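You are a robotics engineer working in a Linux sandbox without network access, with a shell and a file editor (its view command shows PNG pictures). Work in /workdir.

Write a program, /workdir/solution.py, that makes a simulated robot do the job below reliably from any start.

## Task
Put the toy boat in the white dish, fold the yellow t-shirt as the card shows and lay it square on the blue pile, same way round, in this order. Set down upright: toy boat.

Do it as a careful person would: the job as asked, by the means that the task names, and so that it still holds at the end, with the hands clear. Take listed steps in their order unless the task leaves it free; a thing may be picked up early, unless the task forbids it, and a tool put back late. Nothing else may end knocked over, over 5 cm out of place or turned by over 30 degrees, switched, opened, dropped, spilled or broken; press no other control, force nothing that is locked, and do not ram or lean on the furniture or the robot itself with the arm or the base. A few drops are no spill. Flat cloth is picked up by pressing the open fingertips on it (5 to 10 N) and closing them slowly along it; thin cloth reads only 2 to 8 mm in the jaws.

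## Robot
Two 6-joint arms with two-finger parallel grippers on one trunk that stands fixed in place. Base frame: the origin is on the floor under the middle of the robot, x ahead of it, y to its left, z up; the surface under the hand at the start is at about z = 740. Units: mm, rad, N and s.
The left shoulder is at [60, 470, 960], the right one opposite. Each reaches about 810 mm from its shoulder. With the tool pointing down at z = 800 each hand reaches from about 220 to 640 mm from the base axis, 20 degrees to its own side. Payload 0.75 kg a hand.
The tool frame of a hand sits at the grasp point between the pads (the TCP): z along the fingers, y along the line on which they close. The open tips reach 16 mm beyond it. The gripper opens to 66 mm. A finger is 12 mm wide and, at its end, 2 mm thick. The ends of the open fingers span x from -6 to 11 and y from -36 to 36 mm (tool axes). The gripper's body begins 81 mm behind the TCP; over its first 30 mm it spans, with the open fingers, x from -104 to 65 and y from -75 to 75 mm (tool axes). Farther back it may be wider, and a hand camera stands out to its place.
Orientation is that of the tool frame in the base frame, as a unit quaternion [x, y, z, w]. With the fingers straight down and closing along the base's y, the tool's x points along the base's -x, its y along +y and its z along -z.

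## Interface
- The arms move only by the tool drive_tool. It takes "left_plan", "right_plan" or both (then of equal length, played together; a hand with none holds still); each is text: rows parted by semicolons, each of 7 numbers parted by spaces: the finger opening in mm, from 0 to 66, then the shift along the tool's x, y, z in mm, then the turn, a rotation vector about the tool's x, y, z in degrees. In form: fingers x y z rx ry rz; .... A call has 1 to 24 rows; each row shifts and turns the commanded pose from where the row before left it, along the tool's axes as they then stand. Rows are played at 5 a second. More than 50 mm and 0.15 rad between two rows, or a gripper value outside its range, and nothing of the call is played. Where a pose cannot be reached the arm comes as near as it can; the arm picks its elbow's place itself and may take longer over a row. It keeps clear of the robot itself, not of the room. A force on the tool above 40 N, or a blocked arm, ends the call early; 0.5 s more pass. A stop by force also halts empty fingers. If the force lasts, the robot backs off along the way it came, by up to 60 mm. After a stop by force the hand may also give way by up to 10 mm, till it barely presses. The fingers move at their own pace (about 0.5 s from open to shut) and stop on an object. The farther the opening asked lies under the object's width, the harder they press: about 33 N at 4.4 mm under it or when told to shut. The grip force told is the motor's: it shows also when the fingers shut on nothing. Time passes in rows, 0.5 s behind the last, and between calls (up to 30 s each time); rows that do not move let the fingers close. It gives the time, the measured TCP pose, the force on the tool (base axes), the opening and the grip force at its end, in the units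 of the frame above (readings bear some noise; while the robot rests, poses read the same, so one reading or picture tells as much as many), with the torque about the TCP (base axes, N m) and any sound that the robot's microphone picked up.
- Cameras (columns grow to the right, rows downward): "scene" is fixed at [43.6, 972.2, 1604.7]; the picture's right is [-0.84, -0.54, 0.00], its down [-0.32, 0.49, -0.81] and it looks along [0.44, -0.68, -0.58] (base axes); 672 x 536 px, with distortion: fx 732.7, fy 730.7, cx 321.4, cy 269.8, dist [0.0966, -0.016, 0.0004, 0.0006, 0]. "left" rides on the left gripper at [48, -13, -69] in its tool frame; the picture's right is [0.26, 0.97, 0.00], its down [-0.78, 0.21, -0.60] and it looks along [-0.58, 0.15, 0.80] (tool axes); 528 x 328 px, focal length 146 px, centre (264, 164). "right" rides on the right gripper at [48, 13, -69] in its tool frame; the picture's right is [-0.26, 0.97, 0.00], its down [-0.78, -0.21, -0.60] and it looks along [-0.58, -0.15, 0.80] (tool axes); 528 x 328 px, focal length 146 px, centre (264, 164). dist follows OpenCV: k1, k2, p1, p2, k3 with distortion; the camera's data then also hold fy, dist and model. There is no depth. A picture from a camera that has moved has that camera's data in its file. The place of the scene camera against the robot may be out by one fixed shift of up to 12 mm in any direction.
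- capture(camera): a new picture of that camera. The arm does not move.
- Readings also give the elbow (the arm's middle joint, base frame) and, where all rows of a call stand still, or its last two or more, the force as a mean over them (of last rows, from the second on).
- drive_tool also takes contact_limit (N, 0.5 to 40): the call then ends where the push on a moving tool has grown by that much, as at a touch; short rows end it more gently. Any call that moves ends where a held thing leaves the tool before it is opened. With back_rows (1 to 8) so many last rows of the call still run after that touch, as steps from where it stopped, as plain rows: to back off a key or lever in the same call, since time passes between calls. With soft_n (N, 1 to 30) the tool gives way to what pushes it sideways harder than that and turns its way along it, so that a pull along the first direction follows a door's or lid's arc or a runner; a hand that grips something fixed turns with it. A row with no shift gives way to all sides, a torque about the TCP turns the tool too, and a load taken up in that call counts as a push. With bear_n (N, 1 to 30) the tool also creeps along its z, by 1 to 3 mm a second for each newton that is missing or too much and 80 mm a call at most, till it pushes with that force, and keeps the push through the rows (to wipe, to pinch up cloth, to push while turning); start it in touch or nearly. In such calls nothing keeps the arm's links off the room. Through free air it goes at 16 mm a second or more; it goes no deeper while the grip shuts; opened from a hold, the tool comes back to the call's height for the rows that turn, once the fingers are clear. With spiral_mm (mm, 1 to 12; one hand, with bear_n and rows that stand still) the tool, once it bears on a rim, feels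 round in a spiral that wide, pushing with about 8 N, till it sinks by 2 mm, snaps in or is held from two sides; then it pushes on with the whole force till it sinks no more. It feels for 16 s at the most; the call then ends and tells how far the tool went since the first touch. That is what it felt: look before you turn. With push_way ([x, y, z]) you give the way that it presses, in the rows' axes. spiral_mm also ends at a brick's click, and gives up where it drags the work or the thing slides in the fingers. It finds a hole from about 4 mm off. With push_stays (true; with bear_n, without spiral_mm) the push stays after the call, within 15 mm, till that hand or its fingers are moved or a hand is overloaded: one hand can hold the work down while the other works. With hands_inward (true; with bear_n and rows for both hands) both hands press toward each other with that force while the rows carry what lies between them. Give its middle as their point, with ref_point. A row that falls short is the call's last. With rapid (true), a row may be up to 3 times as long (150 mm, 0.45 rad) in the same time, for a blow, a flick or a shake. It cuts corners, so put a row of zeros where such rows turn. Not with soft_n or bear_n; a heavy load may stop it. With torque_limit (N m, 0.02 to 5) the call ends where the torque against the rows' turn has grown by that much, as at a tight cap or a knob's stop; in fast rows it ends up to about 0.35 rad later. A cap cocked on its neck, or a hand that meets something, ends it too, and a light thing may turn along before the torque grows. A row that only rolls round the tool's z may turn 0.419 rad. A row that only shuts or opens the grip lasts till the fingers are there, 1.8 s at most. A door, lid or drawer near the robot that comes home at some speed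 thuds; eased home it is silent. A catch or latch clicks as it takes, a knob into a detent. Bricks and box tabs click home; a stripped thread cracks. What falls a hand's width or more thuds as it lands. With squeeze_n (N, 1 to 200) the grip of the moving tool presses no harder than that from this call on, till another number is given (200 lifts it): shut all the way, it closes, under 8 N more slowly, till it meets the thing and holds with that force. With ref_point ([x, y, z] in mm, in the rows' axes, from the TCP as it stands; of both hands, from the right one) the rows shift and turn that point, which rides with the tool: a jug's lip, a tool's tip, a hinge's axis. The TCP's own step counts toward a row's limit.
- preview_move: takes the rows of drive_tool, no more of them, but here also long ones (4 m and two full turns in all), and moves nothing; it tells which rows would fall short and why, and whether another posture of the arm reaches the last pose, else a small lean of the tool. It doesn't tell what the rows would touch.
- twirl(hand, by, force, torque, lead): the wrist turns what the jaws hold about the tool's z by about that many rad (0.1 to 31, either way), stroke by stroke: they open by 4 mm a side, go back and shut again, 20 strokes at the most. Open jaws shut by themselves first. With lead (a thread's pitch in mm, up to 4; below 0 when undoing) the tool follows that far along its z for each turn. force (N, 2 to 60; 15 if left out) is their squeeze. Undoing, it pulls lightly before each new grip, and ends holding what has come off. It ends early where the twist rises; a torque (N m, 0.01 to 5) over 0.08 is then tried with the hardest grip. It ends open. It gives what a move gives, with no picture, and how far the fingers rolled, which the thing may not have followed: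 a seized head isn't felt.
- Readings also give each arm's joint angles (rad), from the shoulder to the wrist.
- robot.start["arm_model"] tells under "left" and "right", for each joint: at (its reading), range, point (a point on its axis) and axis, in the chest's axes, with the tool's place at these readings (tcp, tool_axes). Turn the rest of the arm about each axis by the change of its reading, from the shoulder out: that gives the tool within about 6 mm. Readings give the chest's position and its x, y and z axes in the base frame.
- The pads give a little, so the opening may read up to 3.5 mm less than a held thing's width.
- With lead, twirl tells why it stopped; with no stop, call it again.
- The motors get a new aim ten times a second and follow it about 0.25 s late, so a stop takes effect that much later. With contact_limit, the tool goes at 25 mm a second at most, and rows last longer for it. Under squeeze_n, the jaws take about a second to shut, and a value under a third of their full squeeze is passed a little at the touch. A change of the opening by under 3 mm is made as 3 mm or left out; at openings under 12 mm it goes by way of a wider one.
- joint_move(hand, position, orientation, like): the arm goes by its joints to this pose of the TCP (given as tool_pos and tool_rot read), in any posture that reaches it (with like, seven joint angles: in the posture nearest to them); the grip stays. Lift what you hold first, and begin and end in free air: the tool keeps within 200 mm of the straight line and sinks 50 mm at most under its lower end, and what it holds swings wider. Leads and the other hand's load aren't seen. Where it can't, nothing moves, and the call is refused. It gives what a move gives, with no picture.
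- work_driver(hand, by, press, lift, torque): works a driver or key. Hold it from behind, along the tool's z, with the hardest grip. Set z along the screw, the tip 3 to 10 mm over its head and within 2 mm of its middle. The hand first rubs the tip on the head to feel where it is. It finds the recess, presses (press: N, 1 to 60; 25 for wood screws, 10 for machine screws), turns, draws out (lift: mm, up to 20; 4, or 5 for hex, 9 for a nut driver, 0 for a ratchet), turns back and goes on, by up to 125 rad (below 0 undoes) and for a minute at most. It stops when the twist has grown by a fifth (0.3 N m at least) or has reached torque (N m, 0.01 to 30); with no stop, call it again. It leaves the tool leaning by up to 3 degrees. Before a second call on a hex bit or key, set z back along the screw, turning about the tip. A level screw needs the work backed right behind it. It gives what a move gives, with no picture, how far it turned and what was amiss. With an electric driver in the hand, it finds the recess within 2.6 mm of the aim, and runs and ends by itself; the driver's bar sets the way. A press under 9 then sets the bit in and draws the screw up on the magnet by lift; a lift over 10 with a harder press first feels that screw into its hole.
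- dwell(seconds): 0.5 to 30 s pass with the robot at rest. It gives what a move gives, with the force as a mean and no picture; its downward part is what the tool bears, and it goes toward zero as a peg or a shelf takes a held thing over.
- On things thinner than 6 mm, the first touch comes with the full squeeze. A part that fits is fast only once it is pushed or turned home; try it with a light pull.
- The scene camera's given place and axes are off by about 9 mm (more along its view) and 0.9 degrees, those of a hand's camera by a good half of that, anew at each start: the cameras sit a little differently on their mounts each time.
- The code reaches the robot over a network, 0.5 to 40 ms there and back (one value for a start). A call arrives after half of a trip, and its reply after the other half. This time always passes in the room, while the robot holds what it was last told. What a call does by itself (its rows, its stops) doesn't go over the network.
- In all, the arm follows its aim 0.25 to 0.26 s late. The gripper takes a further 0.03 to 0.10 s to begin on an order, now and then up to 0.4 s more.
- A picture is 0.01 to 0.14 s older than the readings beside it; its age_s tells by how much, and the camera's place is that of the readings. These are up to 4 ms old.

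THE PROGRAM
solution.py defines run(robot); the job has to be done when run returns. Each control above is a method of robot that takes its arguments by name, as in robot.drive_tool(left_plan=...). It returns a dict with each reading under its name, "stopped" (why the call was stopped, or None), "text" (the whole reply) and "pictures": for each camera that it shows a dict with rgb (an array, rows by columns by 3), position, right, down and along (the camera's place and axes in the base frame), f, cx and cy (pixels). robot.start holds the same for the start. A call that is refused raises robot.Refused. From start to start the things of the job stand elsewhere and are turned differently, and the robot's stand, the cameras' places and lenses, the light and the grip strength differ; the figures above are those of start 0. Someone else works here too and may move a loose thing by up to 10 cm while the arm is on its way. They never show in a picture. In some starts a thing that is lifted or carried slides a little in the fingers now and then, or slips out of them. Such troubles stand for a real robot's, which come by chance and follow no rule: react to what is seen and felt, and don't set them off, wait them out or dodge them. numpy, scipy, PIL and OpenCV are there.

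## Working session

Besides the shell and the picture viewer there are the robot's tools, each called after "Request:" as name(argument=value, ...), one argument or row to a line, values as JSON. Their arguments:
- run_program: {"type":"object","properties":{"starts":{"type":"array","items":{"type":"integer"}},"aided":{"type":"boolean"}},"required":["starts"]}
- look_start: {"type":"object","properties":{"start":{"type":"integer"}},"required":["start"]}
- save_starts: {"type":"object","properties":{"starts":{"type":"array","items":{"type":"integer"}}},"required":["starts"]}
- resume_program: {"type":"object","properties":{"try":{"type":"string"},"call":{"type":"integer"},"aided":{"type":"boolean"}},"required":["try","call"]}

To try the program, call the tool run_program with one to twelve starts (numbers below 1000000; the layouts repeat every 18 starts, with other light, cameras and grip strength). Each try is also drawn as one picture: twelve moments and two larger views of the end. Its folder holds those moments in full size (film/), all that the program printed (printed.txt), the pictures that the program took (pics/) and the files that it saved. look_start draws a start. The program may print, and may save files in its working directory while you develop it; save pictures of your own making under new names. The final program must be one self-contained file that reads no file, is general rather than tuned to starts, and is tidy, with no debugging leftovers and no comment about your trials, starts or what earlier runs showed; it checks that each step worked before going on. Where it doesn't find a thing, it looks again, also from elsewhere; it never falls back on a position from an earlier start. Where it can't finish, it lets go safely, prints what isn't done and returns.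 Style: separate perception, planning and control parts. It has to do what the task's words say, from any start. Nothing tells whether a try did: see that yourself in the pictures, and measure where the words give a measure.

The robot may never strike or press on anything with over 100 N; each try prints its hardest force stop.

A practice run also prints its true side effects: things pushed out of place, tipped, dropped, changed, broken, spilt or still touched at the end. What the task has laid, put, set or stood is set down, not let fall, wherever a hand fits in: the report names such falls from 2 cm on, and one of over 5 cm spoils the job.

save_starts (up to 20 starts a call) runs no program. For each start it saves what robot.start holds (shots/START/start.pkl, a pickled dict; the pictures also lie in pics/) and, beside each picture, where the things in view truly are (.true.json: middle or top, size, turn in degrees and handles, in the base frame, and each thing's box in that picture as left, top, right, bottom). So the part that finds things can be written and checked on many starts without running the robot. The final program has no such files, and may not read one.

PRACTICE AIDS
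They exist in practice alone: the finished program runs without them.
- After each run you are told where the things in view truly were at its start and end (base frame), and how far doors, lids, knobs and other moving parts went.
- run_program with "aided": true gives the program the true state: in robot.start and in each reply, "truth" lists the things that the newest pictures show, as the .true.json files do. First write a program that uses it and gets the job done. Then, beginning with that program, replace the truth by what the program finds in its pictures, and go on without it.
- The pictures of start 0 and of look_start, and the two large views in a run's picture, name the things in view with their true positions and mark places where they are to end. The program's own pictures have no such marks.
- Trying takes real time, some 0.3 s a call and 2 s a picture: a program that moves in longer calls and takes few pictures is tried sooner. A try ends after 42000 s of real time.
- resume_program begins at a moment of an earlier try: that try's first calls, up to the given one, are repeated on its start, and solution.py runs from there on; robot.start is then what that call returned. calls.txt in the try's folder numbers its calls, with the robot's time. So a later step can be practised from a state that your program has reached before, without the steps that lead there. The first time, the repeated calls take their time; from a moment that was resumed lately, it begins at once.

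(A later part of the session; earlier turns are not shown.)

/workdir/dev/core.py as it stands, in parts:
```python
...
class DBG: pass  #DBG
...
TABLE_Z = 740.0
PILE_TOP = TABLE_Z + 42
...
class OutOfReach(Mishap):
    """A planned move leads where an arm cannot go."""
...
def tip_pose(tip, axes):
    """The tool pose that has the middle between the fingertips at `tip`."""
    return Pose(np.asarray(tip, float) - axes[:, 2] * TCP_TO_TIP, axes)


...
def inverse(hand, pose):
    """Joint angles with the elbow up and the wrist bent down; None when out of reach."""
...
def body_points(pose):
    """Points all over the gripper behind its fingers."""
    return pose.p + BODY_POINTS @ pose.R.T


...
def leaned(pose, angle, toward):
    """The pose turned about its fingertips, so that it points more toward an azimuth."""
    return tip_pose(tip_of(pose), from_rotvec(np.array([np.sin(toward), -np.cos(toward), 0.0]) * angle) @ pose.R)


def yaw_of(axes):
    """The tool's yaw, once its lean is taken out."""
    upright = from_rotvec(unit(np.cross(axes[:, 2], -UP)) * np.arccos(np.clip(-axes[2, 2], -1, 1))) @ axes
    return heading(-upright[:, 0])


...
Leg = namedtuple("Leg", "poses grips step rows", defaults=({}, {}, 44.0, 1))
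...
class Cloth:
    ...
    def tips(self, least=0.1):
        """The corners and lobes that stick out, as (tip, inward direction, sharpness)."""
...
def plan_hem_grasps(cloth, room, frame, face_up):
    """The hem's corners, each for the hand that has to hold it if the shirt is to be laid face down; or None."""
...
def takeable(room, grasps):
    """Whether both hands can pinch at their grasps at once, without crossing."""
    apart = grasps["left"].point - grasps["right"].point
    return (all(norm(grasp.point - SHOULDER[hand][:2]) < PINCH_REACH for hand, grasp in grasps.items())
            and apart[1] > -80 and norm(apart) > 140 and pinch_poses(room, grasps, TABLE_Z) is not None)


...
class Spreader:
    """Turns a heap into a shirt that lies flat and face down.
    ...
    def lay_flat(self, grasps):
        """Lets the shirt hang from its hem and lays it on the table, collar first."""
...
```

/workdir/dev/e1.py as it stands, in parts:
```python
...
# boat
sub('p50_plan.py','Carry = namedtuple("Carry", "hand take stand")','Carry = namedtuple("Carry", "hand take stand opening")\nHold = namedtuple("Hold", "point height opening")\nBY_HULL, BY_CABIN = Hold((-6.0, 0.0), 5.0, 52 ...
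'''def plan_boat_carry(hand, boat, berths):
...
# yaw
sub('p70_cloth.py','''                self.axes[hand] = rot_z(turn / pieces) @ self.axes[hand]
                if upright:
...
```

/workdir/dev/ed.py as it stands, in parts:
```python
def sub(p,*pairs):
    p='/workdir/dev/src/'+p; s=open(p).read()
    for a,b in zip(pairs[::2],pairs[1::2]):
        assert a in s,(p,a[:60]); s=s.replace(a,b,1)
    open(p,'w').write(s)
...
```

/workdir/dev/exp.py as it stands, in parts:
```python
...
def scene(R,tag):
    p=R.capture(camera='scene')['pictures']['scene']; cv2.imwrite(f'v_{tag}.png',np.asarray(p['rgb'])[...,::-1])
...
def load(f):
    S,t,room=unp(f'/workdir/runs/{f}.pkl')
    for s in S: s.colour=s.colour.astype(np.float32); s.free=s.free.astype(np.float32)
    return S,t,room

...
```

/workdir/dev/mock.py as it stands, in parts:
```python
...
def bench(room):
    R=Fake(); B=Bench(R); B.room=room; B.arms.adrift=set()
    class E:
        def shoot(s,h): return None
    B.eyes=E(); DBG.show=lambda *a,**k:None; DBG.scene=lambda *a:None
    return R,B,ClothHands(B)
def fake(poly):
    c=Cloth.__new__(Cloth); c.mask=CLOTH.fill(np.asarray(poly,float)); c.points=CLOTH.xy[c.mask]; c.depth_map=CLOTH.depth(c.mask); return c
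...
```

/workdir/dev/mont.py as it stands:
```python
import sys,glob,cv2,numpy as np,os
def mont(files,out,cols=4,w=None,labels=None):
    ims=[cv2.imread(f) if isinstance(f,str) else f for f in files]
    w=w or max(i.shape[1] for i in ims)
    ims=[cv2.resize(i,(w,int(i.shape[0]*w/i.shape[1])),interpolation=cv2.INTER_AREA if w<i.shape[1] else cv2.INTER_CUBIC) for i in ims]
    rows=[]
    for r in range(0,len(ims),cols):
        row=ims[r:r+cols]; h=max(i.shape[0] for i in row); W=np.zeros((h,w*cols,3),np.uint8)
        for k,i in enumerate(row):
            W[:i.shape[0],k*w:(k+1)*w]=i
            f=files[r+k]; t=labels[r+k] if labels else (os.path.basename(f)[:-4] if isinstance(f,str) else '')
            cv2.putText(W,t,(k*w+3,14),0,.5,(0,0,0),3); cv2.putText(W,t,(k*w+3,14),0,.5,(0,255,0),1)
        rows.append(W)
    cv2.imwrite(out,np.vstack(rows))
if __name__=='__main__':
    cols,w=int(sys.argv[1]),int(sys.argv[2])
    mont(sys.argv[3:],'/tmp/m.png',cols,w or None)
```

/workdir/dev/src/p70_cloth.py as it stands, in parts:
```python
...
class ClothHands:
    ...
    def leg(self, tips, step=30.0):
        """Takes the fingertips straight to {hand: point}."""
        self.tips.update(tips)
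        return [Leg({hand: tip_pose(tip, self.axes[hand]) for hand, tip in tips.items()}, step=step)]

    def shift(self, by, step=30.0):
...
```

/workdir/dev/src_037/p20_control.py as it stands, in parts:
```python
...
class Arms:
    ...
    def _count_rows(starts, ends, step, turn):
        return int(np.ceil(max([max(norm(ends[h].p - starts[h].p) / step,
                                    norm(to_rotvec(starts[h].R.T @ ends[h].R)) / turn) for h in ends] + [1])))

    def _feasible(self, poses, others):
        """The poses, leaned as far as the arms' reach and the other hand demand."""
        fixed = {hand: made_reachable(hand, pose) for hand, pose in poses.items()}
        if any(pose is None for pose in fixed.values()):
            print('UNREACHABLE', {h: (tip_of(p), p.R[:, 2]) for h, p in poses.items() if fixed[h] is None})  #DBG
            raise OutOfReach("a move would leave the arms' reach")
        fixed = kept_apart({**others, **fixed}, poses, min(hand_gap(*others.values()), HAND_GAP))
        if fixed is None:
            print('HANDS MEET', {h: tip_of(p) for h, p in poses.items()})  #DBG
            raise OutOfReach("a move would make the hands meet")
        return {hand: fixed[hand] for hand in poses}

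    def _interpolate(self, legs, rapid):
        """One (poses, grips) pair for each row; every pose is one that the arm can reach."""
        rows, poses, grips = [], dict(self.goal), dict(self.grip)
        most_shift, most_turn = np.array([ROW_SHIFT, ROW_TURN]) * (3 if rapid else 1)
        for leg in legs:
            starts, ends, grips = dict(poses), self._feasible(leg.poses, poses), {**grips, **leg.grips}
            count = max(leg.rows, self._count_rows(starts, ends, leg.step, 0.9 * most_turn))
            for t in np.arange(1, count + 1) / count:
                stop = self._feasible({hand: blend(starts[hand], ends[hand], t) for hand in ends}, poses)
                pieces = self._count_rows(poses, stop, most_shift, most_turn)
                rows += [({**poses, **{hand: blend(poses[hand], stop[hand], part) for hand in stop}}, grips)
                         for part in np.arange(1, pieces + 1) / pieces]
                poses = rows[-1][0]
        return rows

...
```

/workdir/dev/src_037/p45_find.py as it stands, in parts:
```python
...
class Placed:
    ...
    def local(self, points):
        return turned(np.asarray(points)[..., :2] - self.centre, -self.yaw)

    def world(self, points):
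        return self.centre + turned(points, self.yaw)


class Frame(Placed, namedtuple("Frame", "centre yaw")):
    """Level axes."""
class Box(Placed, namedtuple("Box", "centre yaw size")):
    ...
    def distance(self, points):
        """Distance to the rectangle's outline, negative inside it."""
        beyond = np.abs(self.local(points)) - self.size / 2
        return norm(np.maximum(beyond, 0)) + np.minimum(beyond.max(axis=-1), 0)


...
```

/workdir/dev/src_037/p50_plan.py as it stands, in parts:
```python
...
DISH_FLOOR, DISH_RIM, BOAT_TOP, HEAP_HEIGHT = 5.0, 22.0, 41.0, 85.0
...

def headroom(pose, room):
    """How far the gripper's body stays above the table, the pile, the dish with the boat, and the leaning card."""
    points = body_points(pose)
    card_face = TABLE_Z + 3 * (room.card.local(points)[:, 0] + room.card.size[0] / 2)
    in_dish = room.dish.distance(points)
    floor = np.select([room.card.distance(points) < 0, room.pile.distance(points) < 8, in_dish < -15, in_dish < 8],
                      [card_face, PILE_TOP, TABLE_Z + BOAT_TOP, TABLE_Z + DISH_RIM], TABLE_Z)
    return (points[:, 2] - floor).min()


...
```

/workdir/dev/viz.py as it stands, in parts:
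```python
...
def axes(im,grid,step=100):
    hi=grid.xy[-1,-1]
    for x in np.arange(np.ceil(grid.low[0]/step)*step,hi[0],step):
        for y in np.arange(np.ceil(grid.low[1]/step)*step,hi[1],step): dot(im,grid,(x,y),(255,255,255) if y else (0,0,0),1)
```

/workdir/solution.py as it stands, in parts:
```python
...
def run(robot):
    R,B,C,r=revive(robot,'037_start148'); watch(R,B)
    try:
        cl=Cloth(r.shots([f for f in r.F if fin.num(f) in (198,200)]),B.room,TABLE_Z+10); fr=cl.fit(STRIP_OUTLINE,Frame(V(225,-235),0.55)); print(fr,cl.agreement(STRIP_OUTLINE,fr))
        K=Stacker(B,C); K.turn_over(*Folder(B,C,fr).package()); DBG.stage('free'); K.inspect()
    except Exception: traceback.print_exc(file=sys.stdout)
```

```bash
cd /workdir/dev && cat > t87.py <<'E'
from mock import *
RS=sorted(pickle.load(open('rooms2.pkl','rb')).items())
for n,room in RS:
    if n%18 not in (3,4): continue
    for k in range(3):
        rng=np.random.default_rng(k); R,B,C=bench(room); DBG.R=R; R.truth={}
        with contextlib.redirect_stdout(io.StringIO()):
            S=Spreader(B,C); hf=Frame(np.array([720.,-150])+rng.normal(0,15,2),np.pi+rng.normal(0,0.2)); g=plan_hem_grasps(fake(hf.world(SHIRT_FOOTPRINT)),room,hf,True)
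            if g is None or not takeable(room,g): continue
            S.lay_flat(g)
        P=np.vstack([body_points(p['right']) for p in R.trace]); d=room.card.distance(P); L=room.card.local(P); face=TABLE_Z+3*(L[:,0]+room.card.size[0]/2); m=(d<0)&(P[:,2]<face)
        print(n,n%18,room.card,S.flat,m.sum(),[(L[i].round(),round(P[i,2]-TABLE_Z)) for i in np.argsort(np.where(m,d,99))[:3]],round(yaw_of(R.trace[-1]['right'].R),2))
E
python3 t87.py | cut -c1-330; grep -n "card" src/p45_find.py; python3 - <<'E'
import json,glob
for f in glob.glob('/workdir/shots/4/pics/*scene.true.json'):
    for t in json.load(open(f)) if isinstance(json.load(open(f)),list) else json.load(open(f))['things']: print({k:v for k,v in t.items() if k in('name','centre','size','yaw','top')})
E
```

```text
3 3 Box(centre=array([748.2,   5.6]), yaw=np.float64(0.11138758997482016), size=array([170. , 432.6])) Frame(centre=array([ 224., -348.]), yaw=np.float64(0.4886921905584123)) 0 [(array([-416., -397.]), 365), (array([-416., -397.]), 347), (array([-416., -397.]), 329)] -0.3
3 3 Box(centre=array([748.2,   5.6]), yaw=np.float64(0.11138758997482016), size=array([170. , 432.6])) Frame(centre=array([ 224., -348.]), yaw=np.float64(0.4886921905584123)) 0 [(array([-417., -392.]), 365), (array([-417., -392.]), 347), (array([-417., -392.]), 329)] -0.3
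3 3 Box(centre=array([748.2,   5.6]), yaw=np.float64(0.11138758997482016), size=array([170. , 432.6])) Frame(centre=array([ 224., -348.]), yaw=np.float64(0.4886921905584123)) 0 [(array([-392., -361.]), 365), (array([-392., -361.]), 347), (array([-392., -361.]), 329)] 0.86
4 4 Box(centre=array([ 727.5, -314.9]), yaw=np.float64(-0.7246595138986682), size=array([170., 446.])) Frame(centre=array([ 200., -324.]), yaw=np.float64(0.4886921905584123)) 125 [(array([ -0., -19.]), 169), (array([  1., -18.]), 136), (array([ -1., -20.]), 201)] -0.3
4 4 Box(centre=array([ 727.5, -314.9]), yaw=np.float64(-0.7246595138986682), size=array([170., 446.])) Frame(centre=array([ 200., -324.]), yaw=np.float64(0.4886921905584123)) 130 [(array([  0., -21.]), 154), (array([  0., -20.]), 201), (array([ -1., -22.]), 187)] -0.3
4 4 Box(centre=array([ 727.5, -314.9]), yaw=np.float64(-0.7246595138986682), size=array([170., 446.])) Frame(centre=array([ 200., -324.]), yaw=np.float64(0.4886921905584123)) 40 [(array([-27., -57.]), 111), (array([-27., -58.]), 142), (array([-28., -60.]), 128)] 0.97
21 3 Box(centre=array([748.5,  -0.8]), yaw=np.float64(0.1138970969819227), size=array([170. , 444.1])) Frame(centre=array([ 224., -348.]), yaw=np.float64(0.4886921905584123)) 0 [(array([-417., -390.]), 365), (array([-417., -390.]), 347), (array([-417., -390.]), 329)] -0.3
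21 3 Box(centre=array([748.5,  -0.8]), yaw=np.float64(0.1138970969819227), size=array([170. , 444.1])) Frame(centre=array([ 224., -348.]), yaw=np.float64(0.4886921905584123)) 0 [(array([-418., -385.]), 365), (array([-418., -385.]), 347), (array([-418., -385.]), 329)] -0.3
21 3 Box(centre=array([748.5,  -0.8]), yaw=np.float64(0.1138970969819227), size=array([170. , 444.1])) Frame(centre=array([ 224., -348.]), yaw=np.float64(0.4886921905584123)) 0 [(array([-392., -353.]), 365), (array([-392., -353.]), 347), (array([-392., -353.]), 329)] 0.86
22 4 Box(centre=array([ 731.2, -306.5]), yaw=np.float64(-0.7176139917949779), size=array([170. , 437.4])) Frame(centre=array([ 200., -342.]), yaw=np.float64(0.5410520681182421)) 108 [(array([ -1., -15.]), 118), (array([ -2., -16.]), 151), (array([ -2., -17.]), 183)] -0.24
22 4 Box(centre=array([ 731.2, -306.5]), yaw=np.float64(-0.7176139917949779), size=array([170. , 437.4])) Frame(centre=array([ 200., -342.]), yaw=np.float64(0.5410520681182421)) 115 [(array([ -1., -16.]), 118), (array([ -1., -17.]), 151), (array([ -2., -17.]), 183)] -0.24
22 4 Box(centre=array([ 731.2, -306.5]), yaw=np.float64(-0.7176139917949779), size=array([170. , 437.4])) Frame(centre=array([ 200., -342.]), yaw=np.float64(0.5410520681182421)) 34 [(array([-32., -68.]), 110), (array([-33., -69.]), 141), (array([-34., -71.]), 127)] 0.9
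39 3 Box(centre=array([748.4,  -5.6]), yaw=np.float64(0.11625272648712452), size=array([170. , 446.1])) Frame(centre=array([ 224., -348.]), yaw=np.float64(0.4886921905584123)) 0 [(array([-417., -384.]), 365), (array([-417., -384.]), 347), (array([-417., -384.]), 329)] -0.3
39 3 Box(centre=array([748.4,  -5.6]), yaw=np.float64(0.11625272648712452), size=array([170. , 446.1])) Frame(centre=array([ 224., -348.]), yaw=np.float64(0.4886921905584123)) 0 [(array([-418., -379.]), 365), (array([-418., -379.]), 347), (array([-418., -379.]), 329)] -0.3
39 3 Box(centre=array([748.4,  -5.6]), yaw=np.float64(0.11625272648712452), size=array([170. , 446.1])) Frame(centre=array([ 224., -348.]), yaw=np.float64(0.4886921905584123)) 3 [(array([ -41., -220.]), 121), (array([ -41., -220.]), 121), (array([ -41., -220.]), 121)] 0.86
40 4 Box(centre=array([ 733.1, -310.9]), yaw=np.float64(-0.7280478520193917), size=array([170. , 446.7])) Frame(centre=array([ 200., -324.]), yaw=np.float64(0.4886921905584123)) 119 [(array([ -0., -23.]), 151), (array([  0., -22.]), 119), (array([ -1., -24.]), 184)] -0.3
40 4 Box(centre=array([ 733.1, -310.9]), yaw=np.float64(-0.7280478520193917), size=array([170. , 446.7])) Frame(centre=array([ 200., -324.]), yaw=np.float64(0.4886921905584123)) 124 [(array([  0., -25.]), 136), (array([  0., -24.]), 184), (array([ -1., -26.]), 169)] -0.3
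40 4 Box(centre=array([ 733.1, -310.9]), yaw=np.float64(-0.7280478520193917), size=array([170. , 446.7])) Frame(centre=array([ 200., -324.]), yaw=np.float64(0.4886921905584123)) 36 [(array([-28., -64.]), 111), (array([-29., -65.]), 142), (array([-30., -66.]), 128)] 0.97
87:def find_card(points):
88:    """The ground that the leaning card stands on, from points on its printed face."""
200:    yellow = is_yellow(mosaic(shots, ROOM, z)[0]) & (room.card.distance(ROOM.xy) > 0)
205:Room = namedtuple("Room", "table card pile dish")
210:    table, card, pile = find_table(shots), find_card(points), find_pile(shots, PILE_TOP)
211:    if table is None or card is None or pile is None:
213:    dish = find_dish(shots, BENCH, [card, pile])
214:    return dish and Room(table, card, pile, dish)
{'name': 'toy boat', 'centre': [478.0, -294.0, 757.0], 'size': [60.0, 28.0, 35.0], 'yaw': 48.0}
{'name': 'white dish', 'top': [644.0, -90.0, 745.0], 'size': [108.0, 84.0], 'yaw': -106.0}
{'name': 'yellow t-shirt', 'centre': [288.0, -103.0, 768.0]}
{'name': 'folded blue t-shirt', 'centre': [547.0, 131.0, 771.0], 'size': [189.0, 229.0, 21.0], 'yaw': -133.0}
{'name': 'folded blue t-shirt', 'centre': [540.0, 125.0, 750.0], 'size': [189.0, 229.0, 21.0], 'yaw': -136.0}
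{'name': 'folding card', 'centre': [712.0, -322.0, 872.0], 'size': [420.0, 166.0, 265.0], 'yaw': -131.0}
{'name': 'white dish', 'centre': [644.0, -90.0, 751.0], 'size': [120.0, 95.0, 22.0], 'yaw': -106.0}
```

```bash
cd /workdir/dev && sed -n 85,110p src/p45_find.py; ls ../runs/037_start148 ../runs/037_start148/film; ls -d ../runs/*_start{4,22,40,58,76,94,112,130,148} 2>/dev/null; head -c 1500 ../runs/037_start148/calls.txt
```

```text
def find_card(points):
    """The ground that the leaning card stands on, from points on its printed face."""
    points = points[(points[:, 2] > TABLE_Z + 40) & (points[:, 2] < TABLE_Z + 280) & (norm(points[:, :2]) < 1200)]
    if len(points) < 60:
        return None
    trios = points[np.random.default_rng(0).integers(len(points), size=(300, 3))]
    normals = np.cross(trios[:, 1] - trios[:, 0], trios[:, 2] - trios[:, 0])
    near = np.abs(((points[:, None] - trios[:, 0]) * unit(normals)).sum(axis=2)) < 8
    face = points[near[:, np.argmax(near.sum(axis=0) * (norm(normals) > 1))]]
    middle = face.mean(axis=0)
    normal = np.linalg.svd(face - middle, full_matrices=False)[2][2]
    normal *= np.sign(-normal[:2] @ middle[:2])
    back = -unit(normal[:2])
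    foot = middle[:2] - back * (middle[2] - TABLE_Z) * normal[2] / norm(normal[:2])
    low, high = np.percentile((face[:, :2] - foot) @ left_of(back), [1, 99])
    return Box(foot + back * 85 + left_of(back) * (low + high) / 2, heading(back), np.array([170, high - low + 90]))


def find_pile(shots, z):
    """The top shirt of the blue pile; the box's yaw points to its collar."""
    rough = largest(ROOM.opened(is_blue(mosaic(shots, ROOM, z)[0]), 32))
    if ROOM.area(rough) < 15000:
        return None
    grid = Grid.around(ROOM.xy[rough].mean(axis=0), 210, 1.5)
../runs/037_start148:
calls.txt
film
film.png
off.pkl
pics
printed.txt
solution.py
true.pkl

../runs/037_start148/film:
00_0s.png
01_49s.png
02_128s.png
03_201s.png
04_314s.png
05_481s.png
06_734s.png
07_907s.png
08_1116s.png
09_1374s.png
10_1875s.png
11_2091s.png
../runs/005_start4
../runs/020_start4
../runs/021_start4
../runs/022_start4
../runs/028_start4
../runs/029_start22
../runs/030_start40
../runs/031_start58
../runs/033_start76
../runs/034_start94
../runs/035_start112
../runs/036_start130
../runs/037_start148
../runs/038_start148
../runs/039_start148
1 1.2 s joint_move
2 2.5 s joint_move
3 3.4 s drive_tool
4 3.4 s capture
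5 3.5 s capture
6 5.2 s drive_tool
7 5.2 s capture
8 5.2 s capture
9 7.2 s drive_tool
10 7.2 s capture
11 7.2 s capture
12 10.2 s drive_tool
13 10.2 s capture
14 10.2 s capture
15 12.0 s drive_tool
16 12.1 s capture
17 12.1 s capture
18 14.1 s drive_tool
19 14.1 s capture
20 14.2 s capture
21 17.1 s drive_tool
22 17.1 s capture
23 17.1 s capture
24 18.9 s drive_tool
25 18.9 s capture
26 18.9 s capture
27 20.6 s drive_tool
28 20.7 s capture
29 20.7 s capture
30 22.8 s drive_tool
31 22.9 s capture
32 22.9 s capture
33 31.7 s drive_tool
34 31.7 s capture
35 34.0 s drive_tool
36 34.0 s capture
37 36.1 s drive_tool
38 36.1 s capture
39 37.4 s drive_tool
40 38.3 s drive_tool
41 39.0 s drive_tool
42 39.7 s drive_tool
43 42.3 s drive_tool
44 43.6 s drive_tool
45 45.1 s drive_tool
46 45.1 s capture
47 47.4 s drive_tool
48 47.4 s capture
49 49.2 s drive_tool
50 50.3 s drive_tool
51 51.0 s drive_tool
52 52.8 s drive_tool
53 55.9 s drive_tool
54 55.9 s capture
55 56.7 s drive_tool
56 57.4 s drive_tool
57 58.1 s drive_tool
58 58.9 s drive_tool
59 60.0 s drive_tool
60 61.7 s drive_tool
61 63.2 s drive_tool
62 63.3 s capture
63 65.3 s drive_tool
64 65.3 s capture
65 68.3 s drive_tool
66 68.3 s capture
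67 68.3 s capture
68 70.1 s drive_tool
69 70.1 s capture
70 70.1 s capture
71 73.8 s drive_tool
72 74.7 s drive_tool
73 75.5 s drive_tool
74 76.4 s drive_tool
75 77.7 s drive_tool
76 79.2 s drive_tool
77 84.2 s drive_tool
```

```bash
cd /workdir/dev && python3 mont.py 3 560 $(ls ../runs/037_start148/film/*.png | head -12)
```

```text
(no output)
```

View /tmp/m.png

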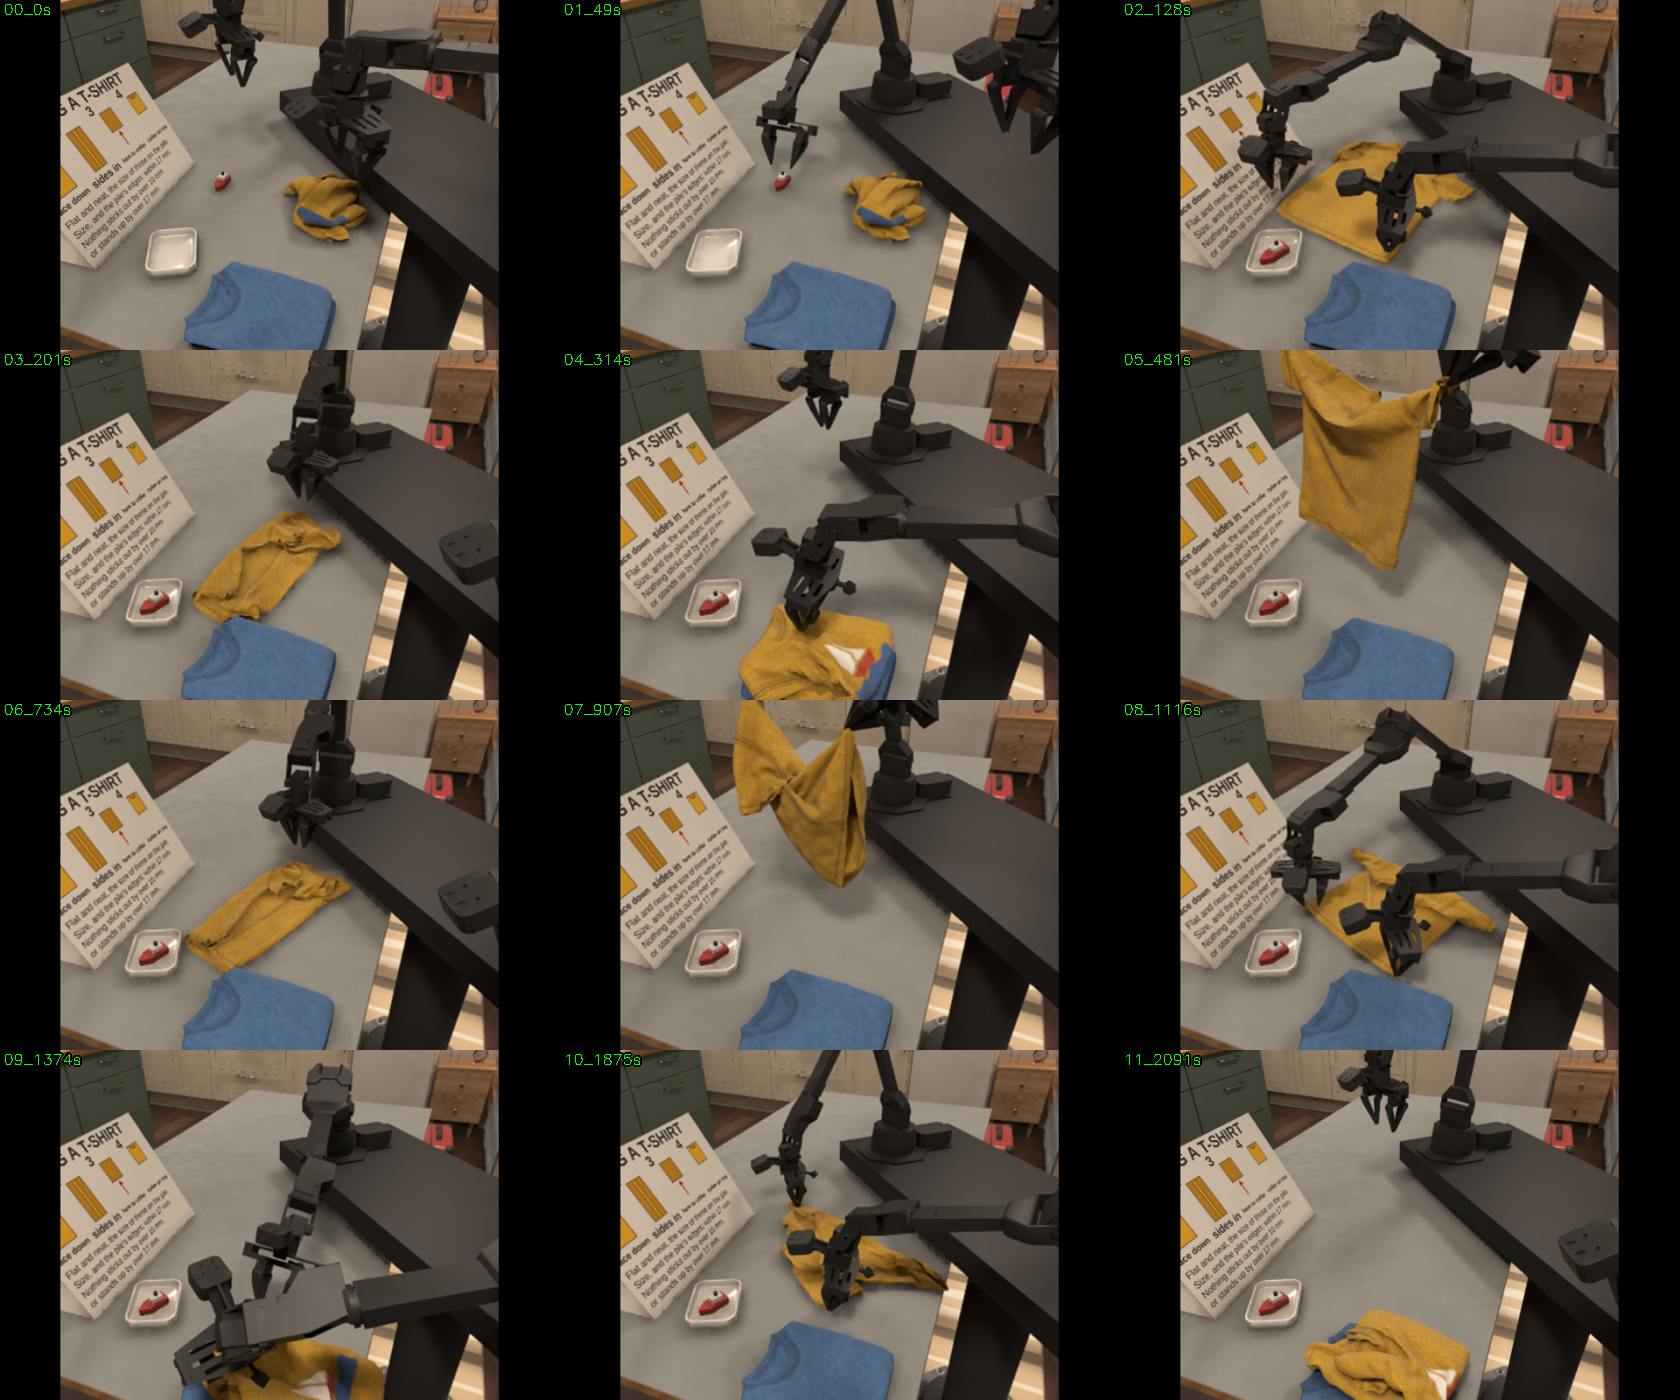

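```bash
cd /workdir/dev && PYTHONPATH=. python3 - <<'E'
from ed import *
sub('p50_plan.py','''def headroom(pose, room):
    """How far the gripper's body stays above the table, the pile, the dish with the boat, and the leaning card."""
    points = body_points(pose)
    card_face = TABLE_Z + 3 * (room.card.local(points)[:, 0] + room.card.size[0] / 2)
    in_dish = room.dish.distance(points)
    floor = np.select([room.card.distance(points) < 0, room.pile.distance(points) < 8, in_dish < -15, in_dish < 8],
                      [card_face, PILE_TOP, TABLE_Z + BOAT_TOP, TABLE_Z + DISH_RIM], TABLE_Z)
    return (points[:, 2] - floor).min()
''','''def card_room(pose, card):
    """How far the gripper's body stays from the leaning card."""
    points = body_points(pose)
    before_face = (points[:, 2] - TABLE_Z) / 3 - card.local(points)[:, 0] - card.size[0] / 2
    return np.maximum(before_face, card.distance(points)).min()


def off_the_card(pose, card):
    """The pose, leaned so that the gripper's body keeps away from the card."""
    for _ in range(14):
        pose = pose if card_room(pose, card) > 15 else leaned(pose, 0.05, card.yaw)
    return pose


def headroom(pose, room):
    """How far the gripper's body stays above the table, the pile and the dish with the boat, and from the card."""
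    points = body_points(pose)
    in_dish = room.dish.distance(points)
    floor = np.select([room.pile.distance(points) < 8, in_dish < -15, in_dish < 8],
                      [PILE_TOP, TABLE_Z + BOAT_TOP, TABLE_Z + DISH_RIM], TABLE_Z)
    return min((points[:, 2] - floor).min(), card_room(pose, room.card))
''')
sub('p70_cloth.py','''        return [Leg({hand: tip_pose(tip, self.axes[hand]) for hand, tip in tips.items()}, step=step)]
''','''        card = self.bench.room.card
        return [Leg({hand: off_the_card(tip_pose(tip, self.axes[hand]), card) for hand, tip in tips.items()}, step=step)]
''')
E
python3 build.py; python3 t87.py | cut -c1-20,170-330; for k in 0 1 2; do python3 t86.py $k 3 4 | cut -c1-500; done
```

```text
3 3 Box(centre=array123)) 0 [(array([-416., -397.]), 365), (array([-416., -397.]), 347), (array([-416., -397.]), 329)] -0.3
3 3 Box(centre=array123)) 0 [(array([-417., -392.]), 365), (array([-417., -392.]), 347), (array([-417., -392.]), 329)] -0.3
3 3 Box(centre=array123)) 0 [(array([-392., -361.]), 365), (array([-392., -361.]), 347), (array([-392., -361.]), 329)] 0.86
4 4 Box(centre=array123)) 0 [(array([-181., -322.]), 365), (array([-181., -322.]), 347), (array([-181., -322.]), 329)] -0.3
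4 4 Box(centre=array123)) 0 [(array([-186., -319.]), 365), (array([-186., -319.]), 347), (array([-186., -319.]), 329)] -0.3
4 4 Box(centre=array123)) 0 [(array([-192., -279.]), 365), (array([-192., -279.]), 347), (array([-192., -279.]), 329)] 0.97
21 3 Box(centre=arra123)) 0 [(array([-417., -390.]), 365), (array([-417., -390.]), 347), (array([-417., -390.]), 329)] -0.3
21 3 Box(centre=arra123)) 0 [(array([-418., -385.]), 365), (array([-418., -385.]), 347), (array([-418., -385.]), 329)] -0.3
21 3 Box(centre=arra123)) 0 [(array([-392., -353.]), 365), (array([-392., -353.]), 347), (array([-392., -353.]), 329)] 0.86
22 4 Box(centre=arra182421)) 0 [(array([-181., -329.]), 365), (array([-181., -329.]), 347), (array([-181., -329.]), 329)] -0.24
22 4 Box(centre=arra182421)) 0 [(array([-185., -326.]), 365), (array([-185., -326.]), 347), (array([-185., -326.]), 329)] -0.24
22 4 Box(centre=arra182421)) 0 [(array([-191., -286.]), 365), (array([-191., -286.]), 347), (array([-191., -286.]), 329)] 0.89
39 3 Box(centre=arra4123)) 0 [(array([-417., -384.]), 365), (array([-417., -384.]), 347), (array([-417., -384.]), 329)] -0.3
39 3 Box(centre=arra4123)) 0 [(array([-418., -379.]), 365), (array([-418., -379.]), 347), (array([-418., -379.]), 329)] -0.3
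39 3 Box(centre=arra4123)) 0 [(array([-392., -347.]), 365), (array([-392., -347.]), 347), (array([-392., -347.]), 329)] 0.86
40 4 Box(centre=arra584123)) 0 [(array([-182., -329.]), 365), (array([-182., -329.]), 347), (array([-182., -329.]), 329)] -0.3
40 4 Box(centre=arra584123)) 0 [(array([-186., -326.]), 365), (array([-186., -326.]), 347), (array([-186., -326.]), 329)] -0.3
40 4 Box(centre=arra584123)) 0 [(array([-192., -286.]), 365), (array([-192., -286.]), 347), (array([-192., -286.]), 329)] 0.97
3 [ 223.  -257.7] 34 t 376 held 126 near 10  off 0 [-50, 0] q5 3.11Trying again: a move would make the hands meet {'pinch.p2._press_and_shutl': 8}
4 [ 191.3 -239.5] 25 t 342 held 110 near 14  off 0 [] q5 2.45 {'pinch.p2._press_and_shutl': 0, 'sides.turn_in.carryl': 2, 'sides.turn_in.releasel': 2, 'pinch.p2._press_and_shutr': 9}
3 [ 221.2 -256.8] 33 t 381 held 118 near 10  off 0 [-50, 0] q5 2.68Trying again: a move would make the hands meet {'pinch.p2._press_and_shutl': 8}
4 [ 194.5 -243.1] 28 t 318 held 107 near 14  off 0 [] q5 2.42 {'lay_flat.releaser': 8}
3 [ 221.9 -257.8] 34 t 373 held 122 near 17  off 0 [-50, 0] q5 2.68 {'pinch.p2._press_and_shutl': 8}
4 [ 187.5 -235.4] 26 t 325 held 113 near 15  off 0 [] q5 2.47 {'lay_flat.releaser': 9, 'sides.turn_in.carryl': 2, 'sides.turn_in.releasel': 2}
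```

```bash
cd /workdir/dev && sed -e "s/^                if headroom(p\[h\],B.room)<9.*/                if not reachable(h,p[h]) and (abs(inverse(h,p[h])[5])>2.92 or abs(inverse(h,p[h])[3])>1.95 or inverse(h,p[h])[4]<0.17): low.setdefault(key+h[0],[]).append((tip_of(p[h]).round().tolist(),inverse(h,p[h]).round(2).tolist()))/" t86.py > t88.py; for k in 0 5; do python3 t88.py $k 3 | cut -c1-900; done;  python3 t88.py 0 0 1 | cut -c1-900
```

```text
3 [ 223.  -257.7] 34 t 376 held 126 near 10  off 0 [-50, 0] q5 3.11Trying again: a move would make the hands meet {'_press_and_shut.travel._hopl': [([389.0, 275.0, 855.0], [0.43, 0.21, 1.99, 0.24, 0.88, -3.11])]}
3 [ 218.7 -258.6] 33 t 379 held 127 near 15  off 0 [-50, 0] q5 3.11Trying again: a move would make the hands meet {'_press_and_shut.travel._hopl': [([389.0, 275.0, 855.0], [0.43, 0.21, 1.99, 0.24, 0.88, -3.11])]}
0 [ 224.6 -220.2] 32 t 380 held 119 near 15  off 130 [-172, 0] q5 2.70 {}
1 [ 228.5 -224.7] 29 t 373 held 112 near 10  off 42 [-92, 0] q5 3.11 {'_press_and_shut.travel._hopl': [([412.0, 262.0, 855.0], [0.44, 0.27, 1.9, 0.24, 0.89, -3.11])]}
```

```bash
cd /workdir/dev && PYTHONPATH=. python3 - <<'E'
from ed import *
sub('p20_control.py','''        return {hand: fixed[hand] for hand in poses}

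    def _interpolate''','''        return {hand: fixed[hand] for hand in poses}

    def _interpolate''',
'''                pieces = self._count_rows(poses, stop, most_shift, most_turn)
''','''                if any(abs(inverse(hand, stop[hand])[5] - inverse(hand, poses[hand])[5]) > 4.5 for hand in stop):
                    print('WRIST again')  #DBG
                    raise OutOfReach("a move would roll a wrist past its stop")
                pieces = self._count_rows(poses, stop, most_shift, most_turn)
''')
E
python3 build.py; python3 lint.py; nproc; (python3 t88.py 0 | cut -c1-300 > /tmp/a0.txt &  python3 t86.py 3 | cut -c1-400 > /tmp/a1.txt & wait); cat /tmp/a0.txt /tmp/a1.txt
```

```text
undefined top u
longest 135 over120 39 over130 5
2
0 [ 224.6 -220.2] 32 t 380 held 119 near 15  off 130 [-172, 0] q5 2.70 {}
1 [ 228.5 -224.7] 29 t 374 held 112 near 10  off 42 [-92, 0] q5 2.32WRIST again {}
2 [ 232.5 -232.8] 31 t 393 held 115 near 14  off 22 [-64, 0] q5 2.43 {}
3 [ 223.3 -269.7] 33 t 366 held 131 near 7  off 0 [-50, 0] q5 2.62WRIST againTrying again: a move would make the hands meet {}
4 [ 195.8 -249.4] 26 t 327 held 115 near 15  off 0 [] q5 2.47 {}
5 [ 230.7 -223. ] 30 t 393 held 130 near 14  off 70 [-120, 0] q5 2.27 {}
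6 [ 233.5 -237.3] 31 t 401 held 134 near 9  off 0 [-26, 0] q5 2.29 {}
7 [ 228.9 -227.7] 30 t 366 held 110 near 14  off 110 [-160, 0] q5 2.51 {}
8 [ 229.1 -234.1] 29 t 369 held 101 near 14  off 170 [-216, 0] q5 2.36 {}
9 [ 231.4 -235.2] 34 t 392 held 137 near 14  off 90 [-136, 0] q5 2.45 {}
10 [ 224.9 -223. ] 28 t 374 held 120 near 15  off 94 [-136, 0] q5 2.35 {}
11 [ 233.9 -243.5] 34 t 376 held 112 near 15  off 78 [-124, 0] q5 2.26 {}
12 [ 222.4 -230.7] 32 t 365 held 112 near 15  off 0 [-46, 0] q5 2.32 {}
13 [ 232.4 -226.4] 30 t 383 held 122 near 15  off 38 [-84, 0] q5 2.33 {}
15 [ 231. -231.] 31 t 382 held 135 near 15  off 74 [-124, 0] q5 2.34 {}
16 [ 208.4 -206.8] 28 t 387 held 106 near 14  off 82 [-124, 0] q5 2.34 {}
17 [ 229.5 -231. ] 32 t 374 held 118 near 14  off 122 [-164, 0] q5 2.24 {}
14 [ 251.4 -340.7] 30 t 44 held 15 near 15 <module> sides turn_in pinch release mv2 move _interpolate _feasibleOutOfReach('a move would make the hands meet')937107787728
  shut 1.5 ('left', 3.0, 0, array([273.6, -70.7, 740. ]), array([-0. ,  0. ,  3.4]), -126, 0) ('right', 3.0, 0, array([ 317.4, -349.9,  740. ]), array([ 0. , -0. ,  3.4]), -36, 0) 
  shut 2.3 ('left', 3.0, 0, array([282.6, -76.2, 740. ]), array([ 0. , -0. ,  2.2]), -97, 3) ('right', 3.0, 0, array([ 323.9, -341. ,  740. ]), array([ 0. , -0. ,  2.2]), -7, 0) FIRM
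strip Frame(centre=array([ 251.4, -340.7]), yaw=np.float64(0.5313638717205889)) [ 35. 105.] 0 -4
  shut 1.5 ('right', 3.0, 0, array([253.4, -99.1, 740. ]), array([0. , 0. , 3.4]), 15, 14) ('left', 3.0, 0, array([530.5,  -7.5, 740. ]), array([-0. , -0. ,  3.4]), -15, 31) 
HANDS MEET {'right': array([253.4, -99. , 813.4])}
[('left', array([530.5,  -7.5, 743.4]), array([ 0.5, -0.1, -0.9]), np.float64(-0.2505790987803449), array([ 0.9,  1.2,  0.7, -0.4,  0.9,  0.8])), ('right', array([253.4, -99. , 743.4]), array([-0.2, -0.1, -1. ]), np.float64(0.26796321906780357), array([1. , 0.7, 1.7, 0.1, 1. , 0.7]))]16.816350280105
0 [ 232.3 -240.7] 30 t 390 held 135 near 17  off 130 [-172, 0] q5 2.48 {}
1 [ 225.4 -220.9] 29 t 359 held 109 near 14  off 46 [-92, 0] q5 2.25 {}
2 [ 233.4 -234.9] 31 t 369 held 103 near 15  off 22 [-64, 0] q5 2.42 {'pinch.p2._press_and_shutl': 7}
3 [ 222.5 -267. ] 33 t 388 held 144 near 13  off 0 [-50, 0] q5 2.64WRIST againTrying again: a move would make the hands meet {'pinch.p2._press_and_shutl': 3}
4 [ 187.3 -234.7] 26 t 370 held 124 near 14  off 0 [] q5 2.39 {'lay_flat.releaser': 8}
5 [ 231.8 -241.7] 31 t 396 held 123 near 9  off 70 [-120, 0] q5 2.60 {}
6 [ 230.1 -229.6] 30 t 371 held 121 near 14  off 0 [-26, 0] q5 2.25WRIST again {'pinch.p2._press_and_shutl': -3, 'hem.pinch.releasel': -1, 'p2._press_and_shut.travell': -1, '_press_and_shut.travel._hopl': -1}
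7 [ 228.7 -230.5] 33 t 402 held 140 near 14  off 110 [-160, 0] q5 2.36 {}
8 [ 228.6 -221.6] 30 t 347 held 97 near 14  off 170 [-216, 0] q5 2.36 {}
9 [ 227.4 -234.4] 29 t 402 held 141 near 17  off 90 [-136, 0] q5 2.31 {}
10 [ 230.8 -225.9] 30 t 370 held 117 near 15  off 94 [-136, 0] q5 2.24 {}
11 [ 235.3 -248.6] 35 t 385 held 121 near 14  off 78 [-124, 0] q5 2.29 {}
12 [ 224.6 -235.2] 33 t 352 held 117 near 14  off 0 [-46, 0] q5 2.26 {}
13 [ 230.6 -232. ] 30 t 414 held 145 near 16  off 38 [-84, 0] q5 2.25WRIST again {'pinch.p2._press_and_shutl': 8}
15 [ 232.4 -230.7] 30 t 396 held 115 near 14  off 74 [-124, 0] q5 2.50 {}
16 [ 209.  -204.8] 27 t 383 held 121 near 14  off 82 [-124, 0] q5 2.26 {'pinch.p2._press_and_shutl': 6}
17 [ 224.  -214.4] 29 t 375 held 120 near 15  off 122 [-164, 0] q5 2.24 {'pinch.p2._press_and_shutl': -1, 'turn_over.take_fold.carryl': 6, 'turn_over.take_fold.releasel': 6}
14 [ 231.8 -252.2] 31 t 361 held 107 near 15  off 0 [] q5 2.30 {'lay_flat.carryl': 6, 'lay_flat.releasel': 6, 'pinch.p2._press_and_shutl': -7}
```

```bash
cd /workdir && sed -i "s/DBG.stage('free'); K.inspect()/K.inspect(); print(K.neaten()); DBG.scene('end')/; s/; watch(R,B)//" solution.py && cat solution.py
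```

```text
import sys; sys.path.insert(0,'/workdir/dev')
from exp import *
import fin
def run(robot):
    R,B,C,r=revive(robot,'037_start148')
    try:
        cl=Cloth(r.shots([f for f in r.F if fin.num(f) in (198,200)]),B.room,TABLE_Z+10); fr=cl.fit(STRIP_OUTLINE,Frame(V(225,-235),0.55)); print(fr,cl.agreement(STRIP_OUTLINE,fr))
        K=Stacker(B,C); K.turn_over(*Folder(B,C,fr).package()); K.inspect(); print(K.neaten()); DBG.scene('end')
    except Exception: traceback.print_exc(file=sys.stdout)
```

Request:
resume_program(
  try="037_start148",
  call=184,
  aided=true,
)

```text
start 148: the program ran to its end; ended at 381 s after 92 calls; force stops 0; side effects: none; picture: runs/040_start148/film.png
truly, at the start (base frame, mm): toy boat middle [478.0, -294.0, 757.0], turned 48.0 degrees; white dish top [644.0, -90.0, 745.0], turned -106.0 degrees; yellow t-shirt middle [288.0, -103.0, 768.0], its own corners (two of the hem, then the upper outer ends) [[265.0, -41.0, 742.0], [211.0, -115.0, 742.0], [207.0, -156.0, 741.0], [329.0, -19.0, 741.0]], the middle of its top edge [329.0, -196.0, 742.0], 21% lying open; folded blue t-shirt middle [547.0, 131.0, 771.0], turned -133.0 degrees; folded blue t-shirt middle [540.0, 125.0, 750.0], turned -136.0 degrees; folding card middle [712.0, -322.0, 872.0], turned -131.0 degrees; white dish middle [644.0, -90.0, 751.0], turned -106.0 degrees
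truly, at the end (base frame, mm): toy boat middle [682.0, -95.0, 762.0], turned 25.0 degrees; white dish top [677.0, -100.0, 745.0], turned -110.0 degrees; yellow t-shirt middle [535.0, 133.0, 793.0], its own corners (two of the hem, then the upper outer ends) [[626.0, 96.0, 784.0], [534.0, 45.0, 783.0], [571.0, 109.0, 786.0], [579.0, 107.0, 789.0]], the middle of its top edge [634.0, 56.0, 782.0], 29% lying open; folded blue t-shirt middle [553.0, 143.0, 771.0], turned -136.0 degrees; folded blue t-shirt middle [542.0, 130.0, 750.0], turned -136.0 degrees; folding card middle [712.0, -322.0, 872.0], turned -131.0 degrees
```

```bash
cd /workdir/dev; cut -c1-260 ../runs/040_start148/out.txt | tail -40; python3 mont.py 3 600 ../runs/040_start148/m_*pile.png ../runs/040_start148/v_*end.png
```

```text
Frame(centre=array([ 222.5, -262.8]), yaw=np.float64(0.5766839743783901)) 0.8125
package Box(centre=array([ 326.8, -197.1]), yaw=np.float64(0.40306049260411636), size=array([208.2, 197.1])) -9.9 [array([201.4,  52.9]), array([198.4, -84.4])]
[11 t=233.2 r=9] 01package [[344.0, -135.0, 786.0], [336.0, -204.0, 795.0], [313.0, -185.0, 760.0], [279.0, -184.0, 750.0]] [237.0, -240.0, 742.0] 805.0
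pile Box(centre=array([546.8, 141.4]), yaw=np.float64(-0.7869291854992243), size=array([219.6, 189.3])) [553.0, 143.0, 771.0] -136.0
  shut 2.1 ('left', 7.2, 10.7, array([ 360., -103.,  740.]), array([-0.2, -8.6,  4.9]), -67, 24) ('right', 8.0, 13.2, array([ 436.8, -230.2,  740. ]), array([1.3, 0.8, 9.7]), 113, 21) 
fold held {'left': 6.5, 'right': 8.0}
hanging {'left': 6.5, 'right': 7.6}
  true up {'left': array([-1.5,  3.4, -5.5]), 'right': array([-3.8,  1.2,  7.8])}
  true up {'left': array([ 2.2,  0.2, -3.2]), 'right': array([-2.9, -1.8, -5.9])}
  true up {'left': array([ 1.6,  0.1, -3.5]), 'right': array([-1.4, -0.6, -3.7])}
[27 t=255.7 r=308] over [[655.0, 111.0, 832.0], [618.0, 42.0, 858.0], [629.0, 87.0, 888.0], [660.0, 82.0, 884.0]] [670.0, 79.0, 820.0] [679.5 112.3 995.4] [574.2   9.5 996. ] [6.5, 7.2]
  lay [2.4 0.6 7.4] [ 2.2 -4.7  5.3]
  lay [-0.3 -1.4  1.5] [-1.2 -4.8  1.6]
  lay [ 2.6 -3.7  3.8] [-0.8 -6.8  2.7]
  lay [ 0.7 -2.7 -7.1] [ 0.6 -5.4  7.9]
laid (array([-2.1, -1.3, -4.3]), 6.5) (array([-2.4, -7.4, -9.8]), 7.2)
[41 t=277.4 r=537] 03pile [[643.0, 129.0, 786.0], [571.0, 74.0, 792.0], [592.0, 129.0, 790.0], [599.0, 133.0, 801.0]] [651.0, 92.0, 783.0] 830.0
[56 t=311.6 r=731] 04pile [[644.0, 128.0, 784.0], [567.0, 67.0, 784.0], [591.0, 130.0, 786.0], [599.0, 133.0, 793.0]] [652.0, 90.0, 783.0] 818.0
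  size [ -9.5 -12.7] edges [  0.4  -7.8 -14.6  -3.5] sides -20.59572 9.817384 neck [92.3 20.7] [ 50.6  58.5  82.   58.6 130.5]
  shut 1.6 ('left', 0.0, 5.5, array([564.7,  85. , 786. ]), array([ 4. , -0.6,  6.3]), 15, 24) 
  shut 7.9 ('left', 6.5, 14.0, array([563. ,  99.6, 786. ]), array([ 3.2, -2.2,  4.4]), -91, 21) FIRM
[91 t=380.5 r=1210] 05pile [[626.0, 96.0, 784.0], [534.0, 45.0, 783.0], [571.0, 109.0, 786.0], [579.0, 107.0, 789.0]] [634.0, 56.0, 782.0] 820.0
  size [-9.6 -9.1] edges [-15.7  -3.1   6.6  -6.5] sides -30.551502 7.3713274 neck [95.5  2.2] [ 38.3  73.3   1.5 106.4   7.9]
(np.float64(1.0644716603957722), 'something sticks out')
[92 t=380.5 r=1211] end [[626.0, 96.0, 784.0], [534.0, 45.0, 783.0], [571.0, 109.0, 786.0], [579.0, 107.0, 789.0]] [634.0, 56.0, 782.0] [ 513.1  152.7 1066.9] [ 329.1 -369.8  978.9] [66.1, 24.3]
```

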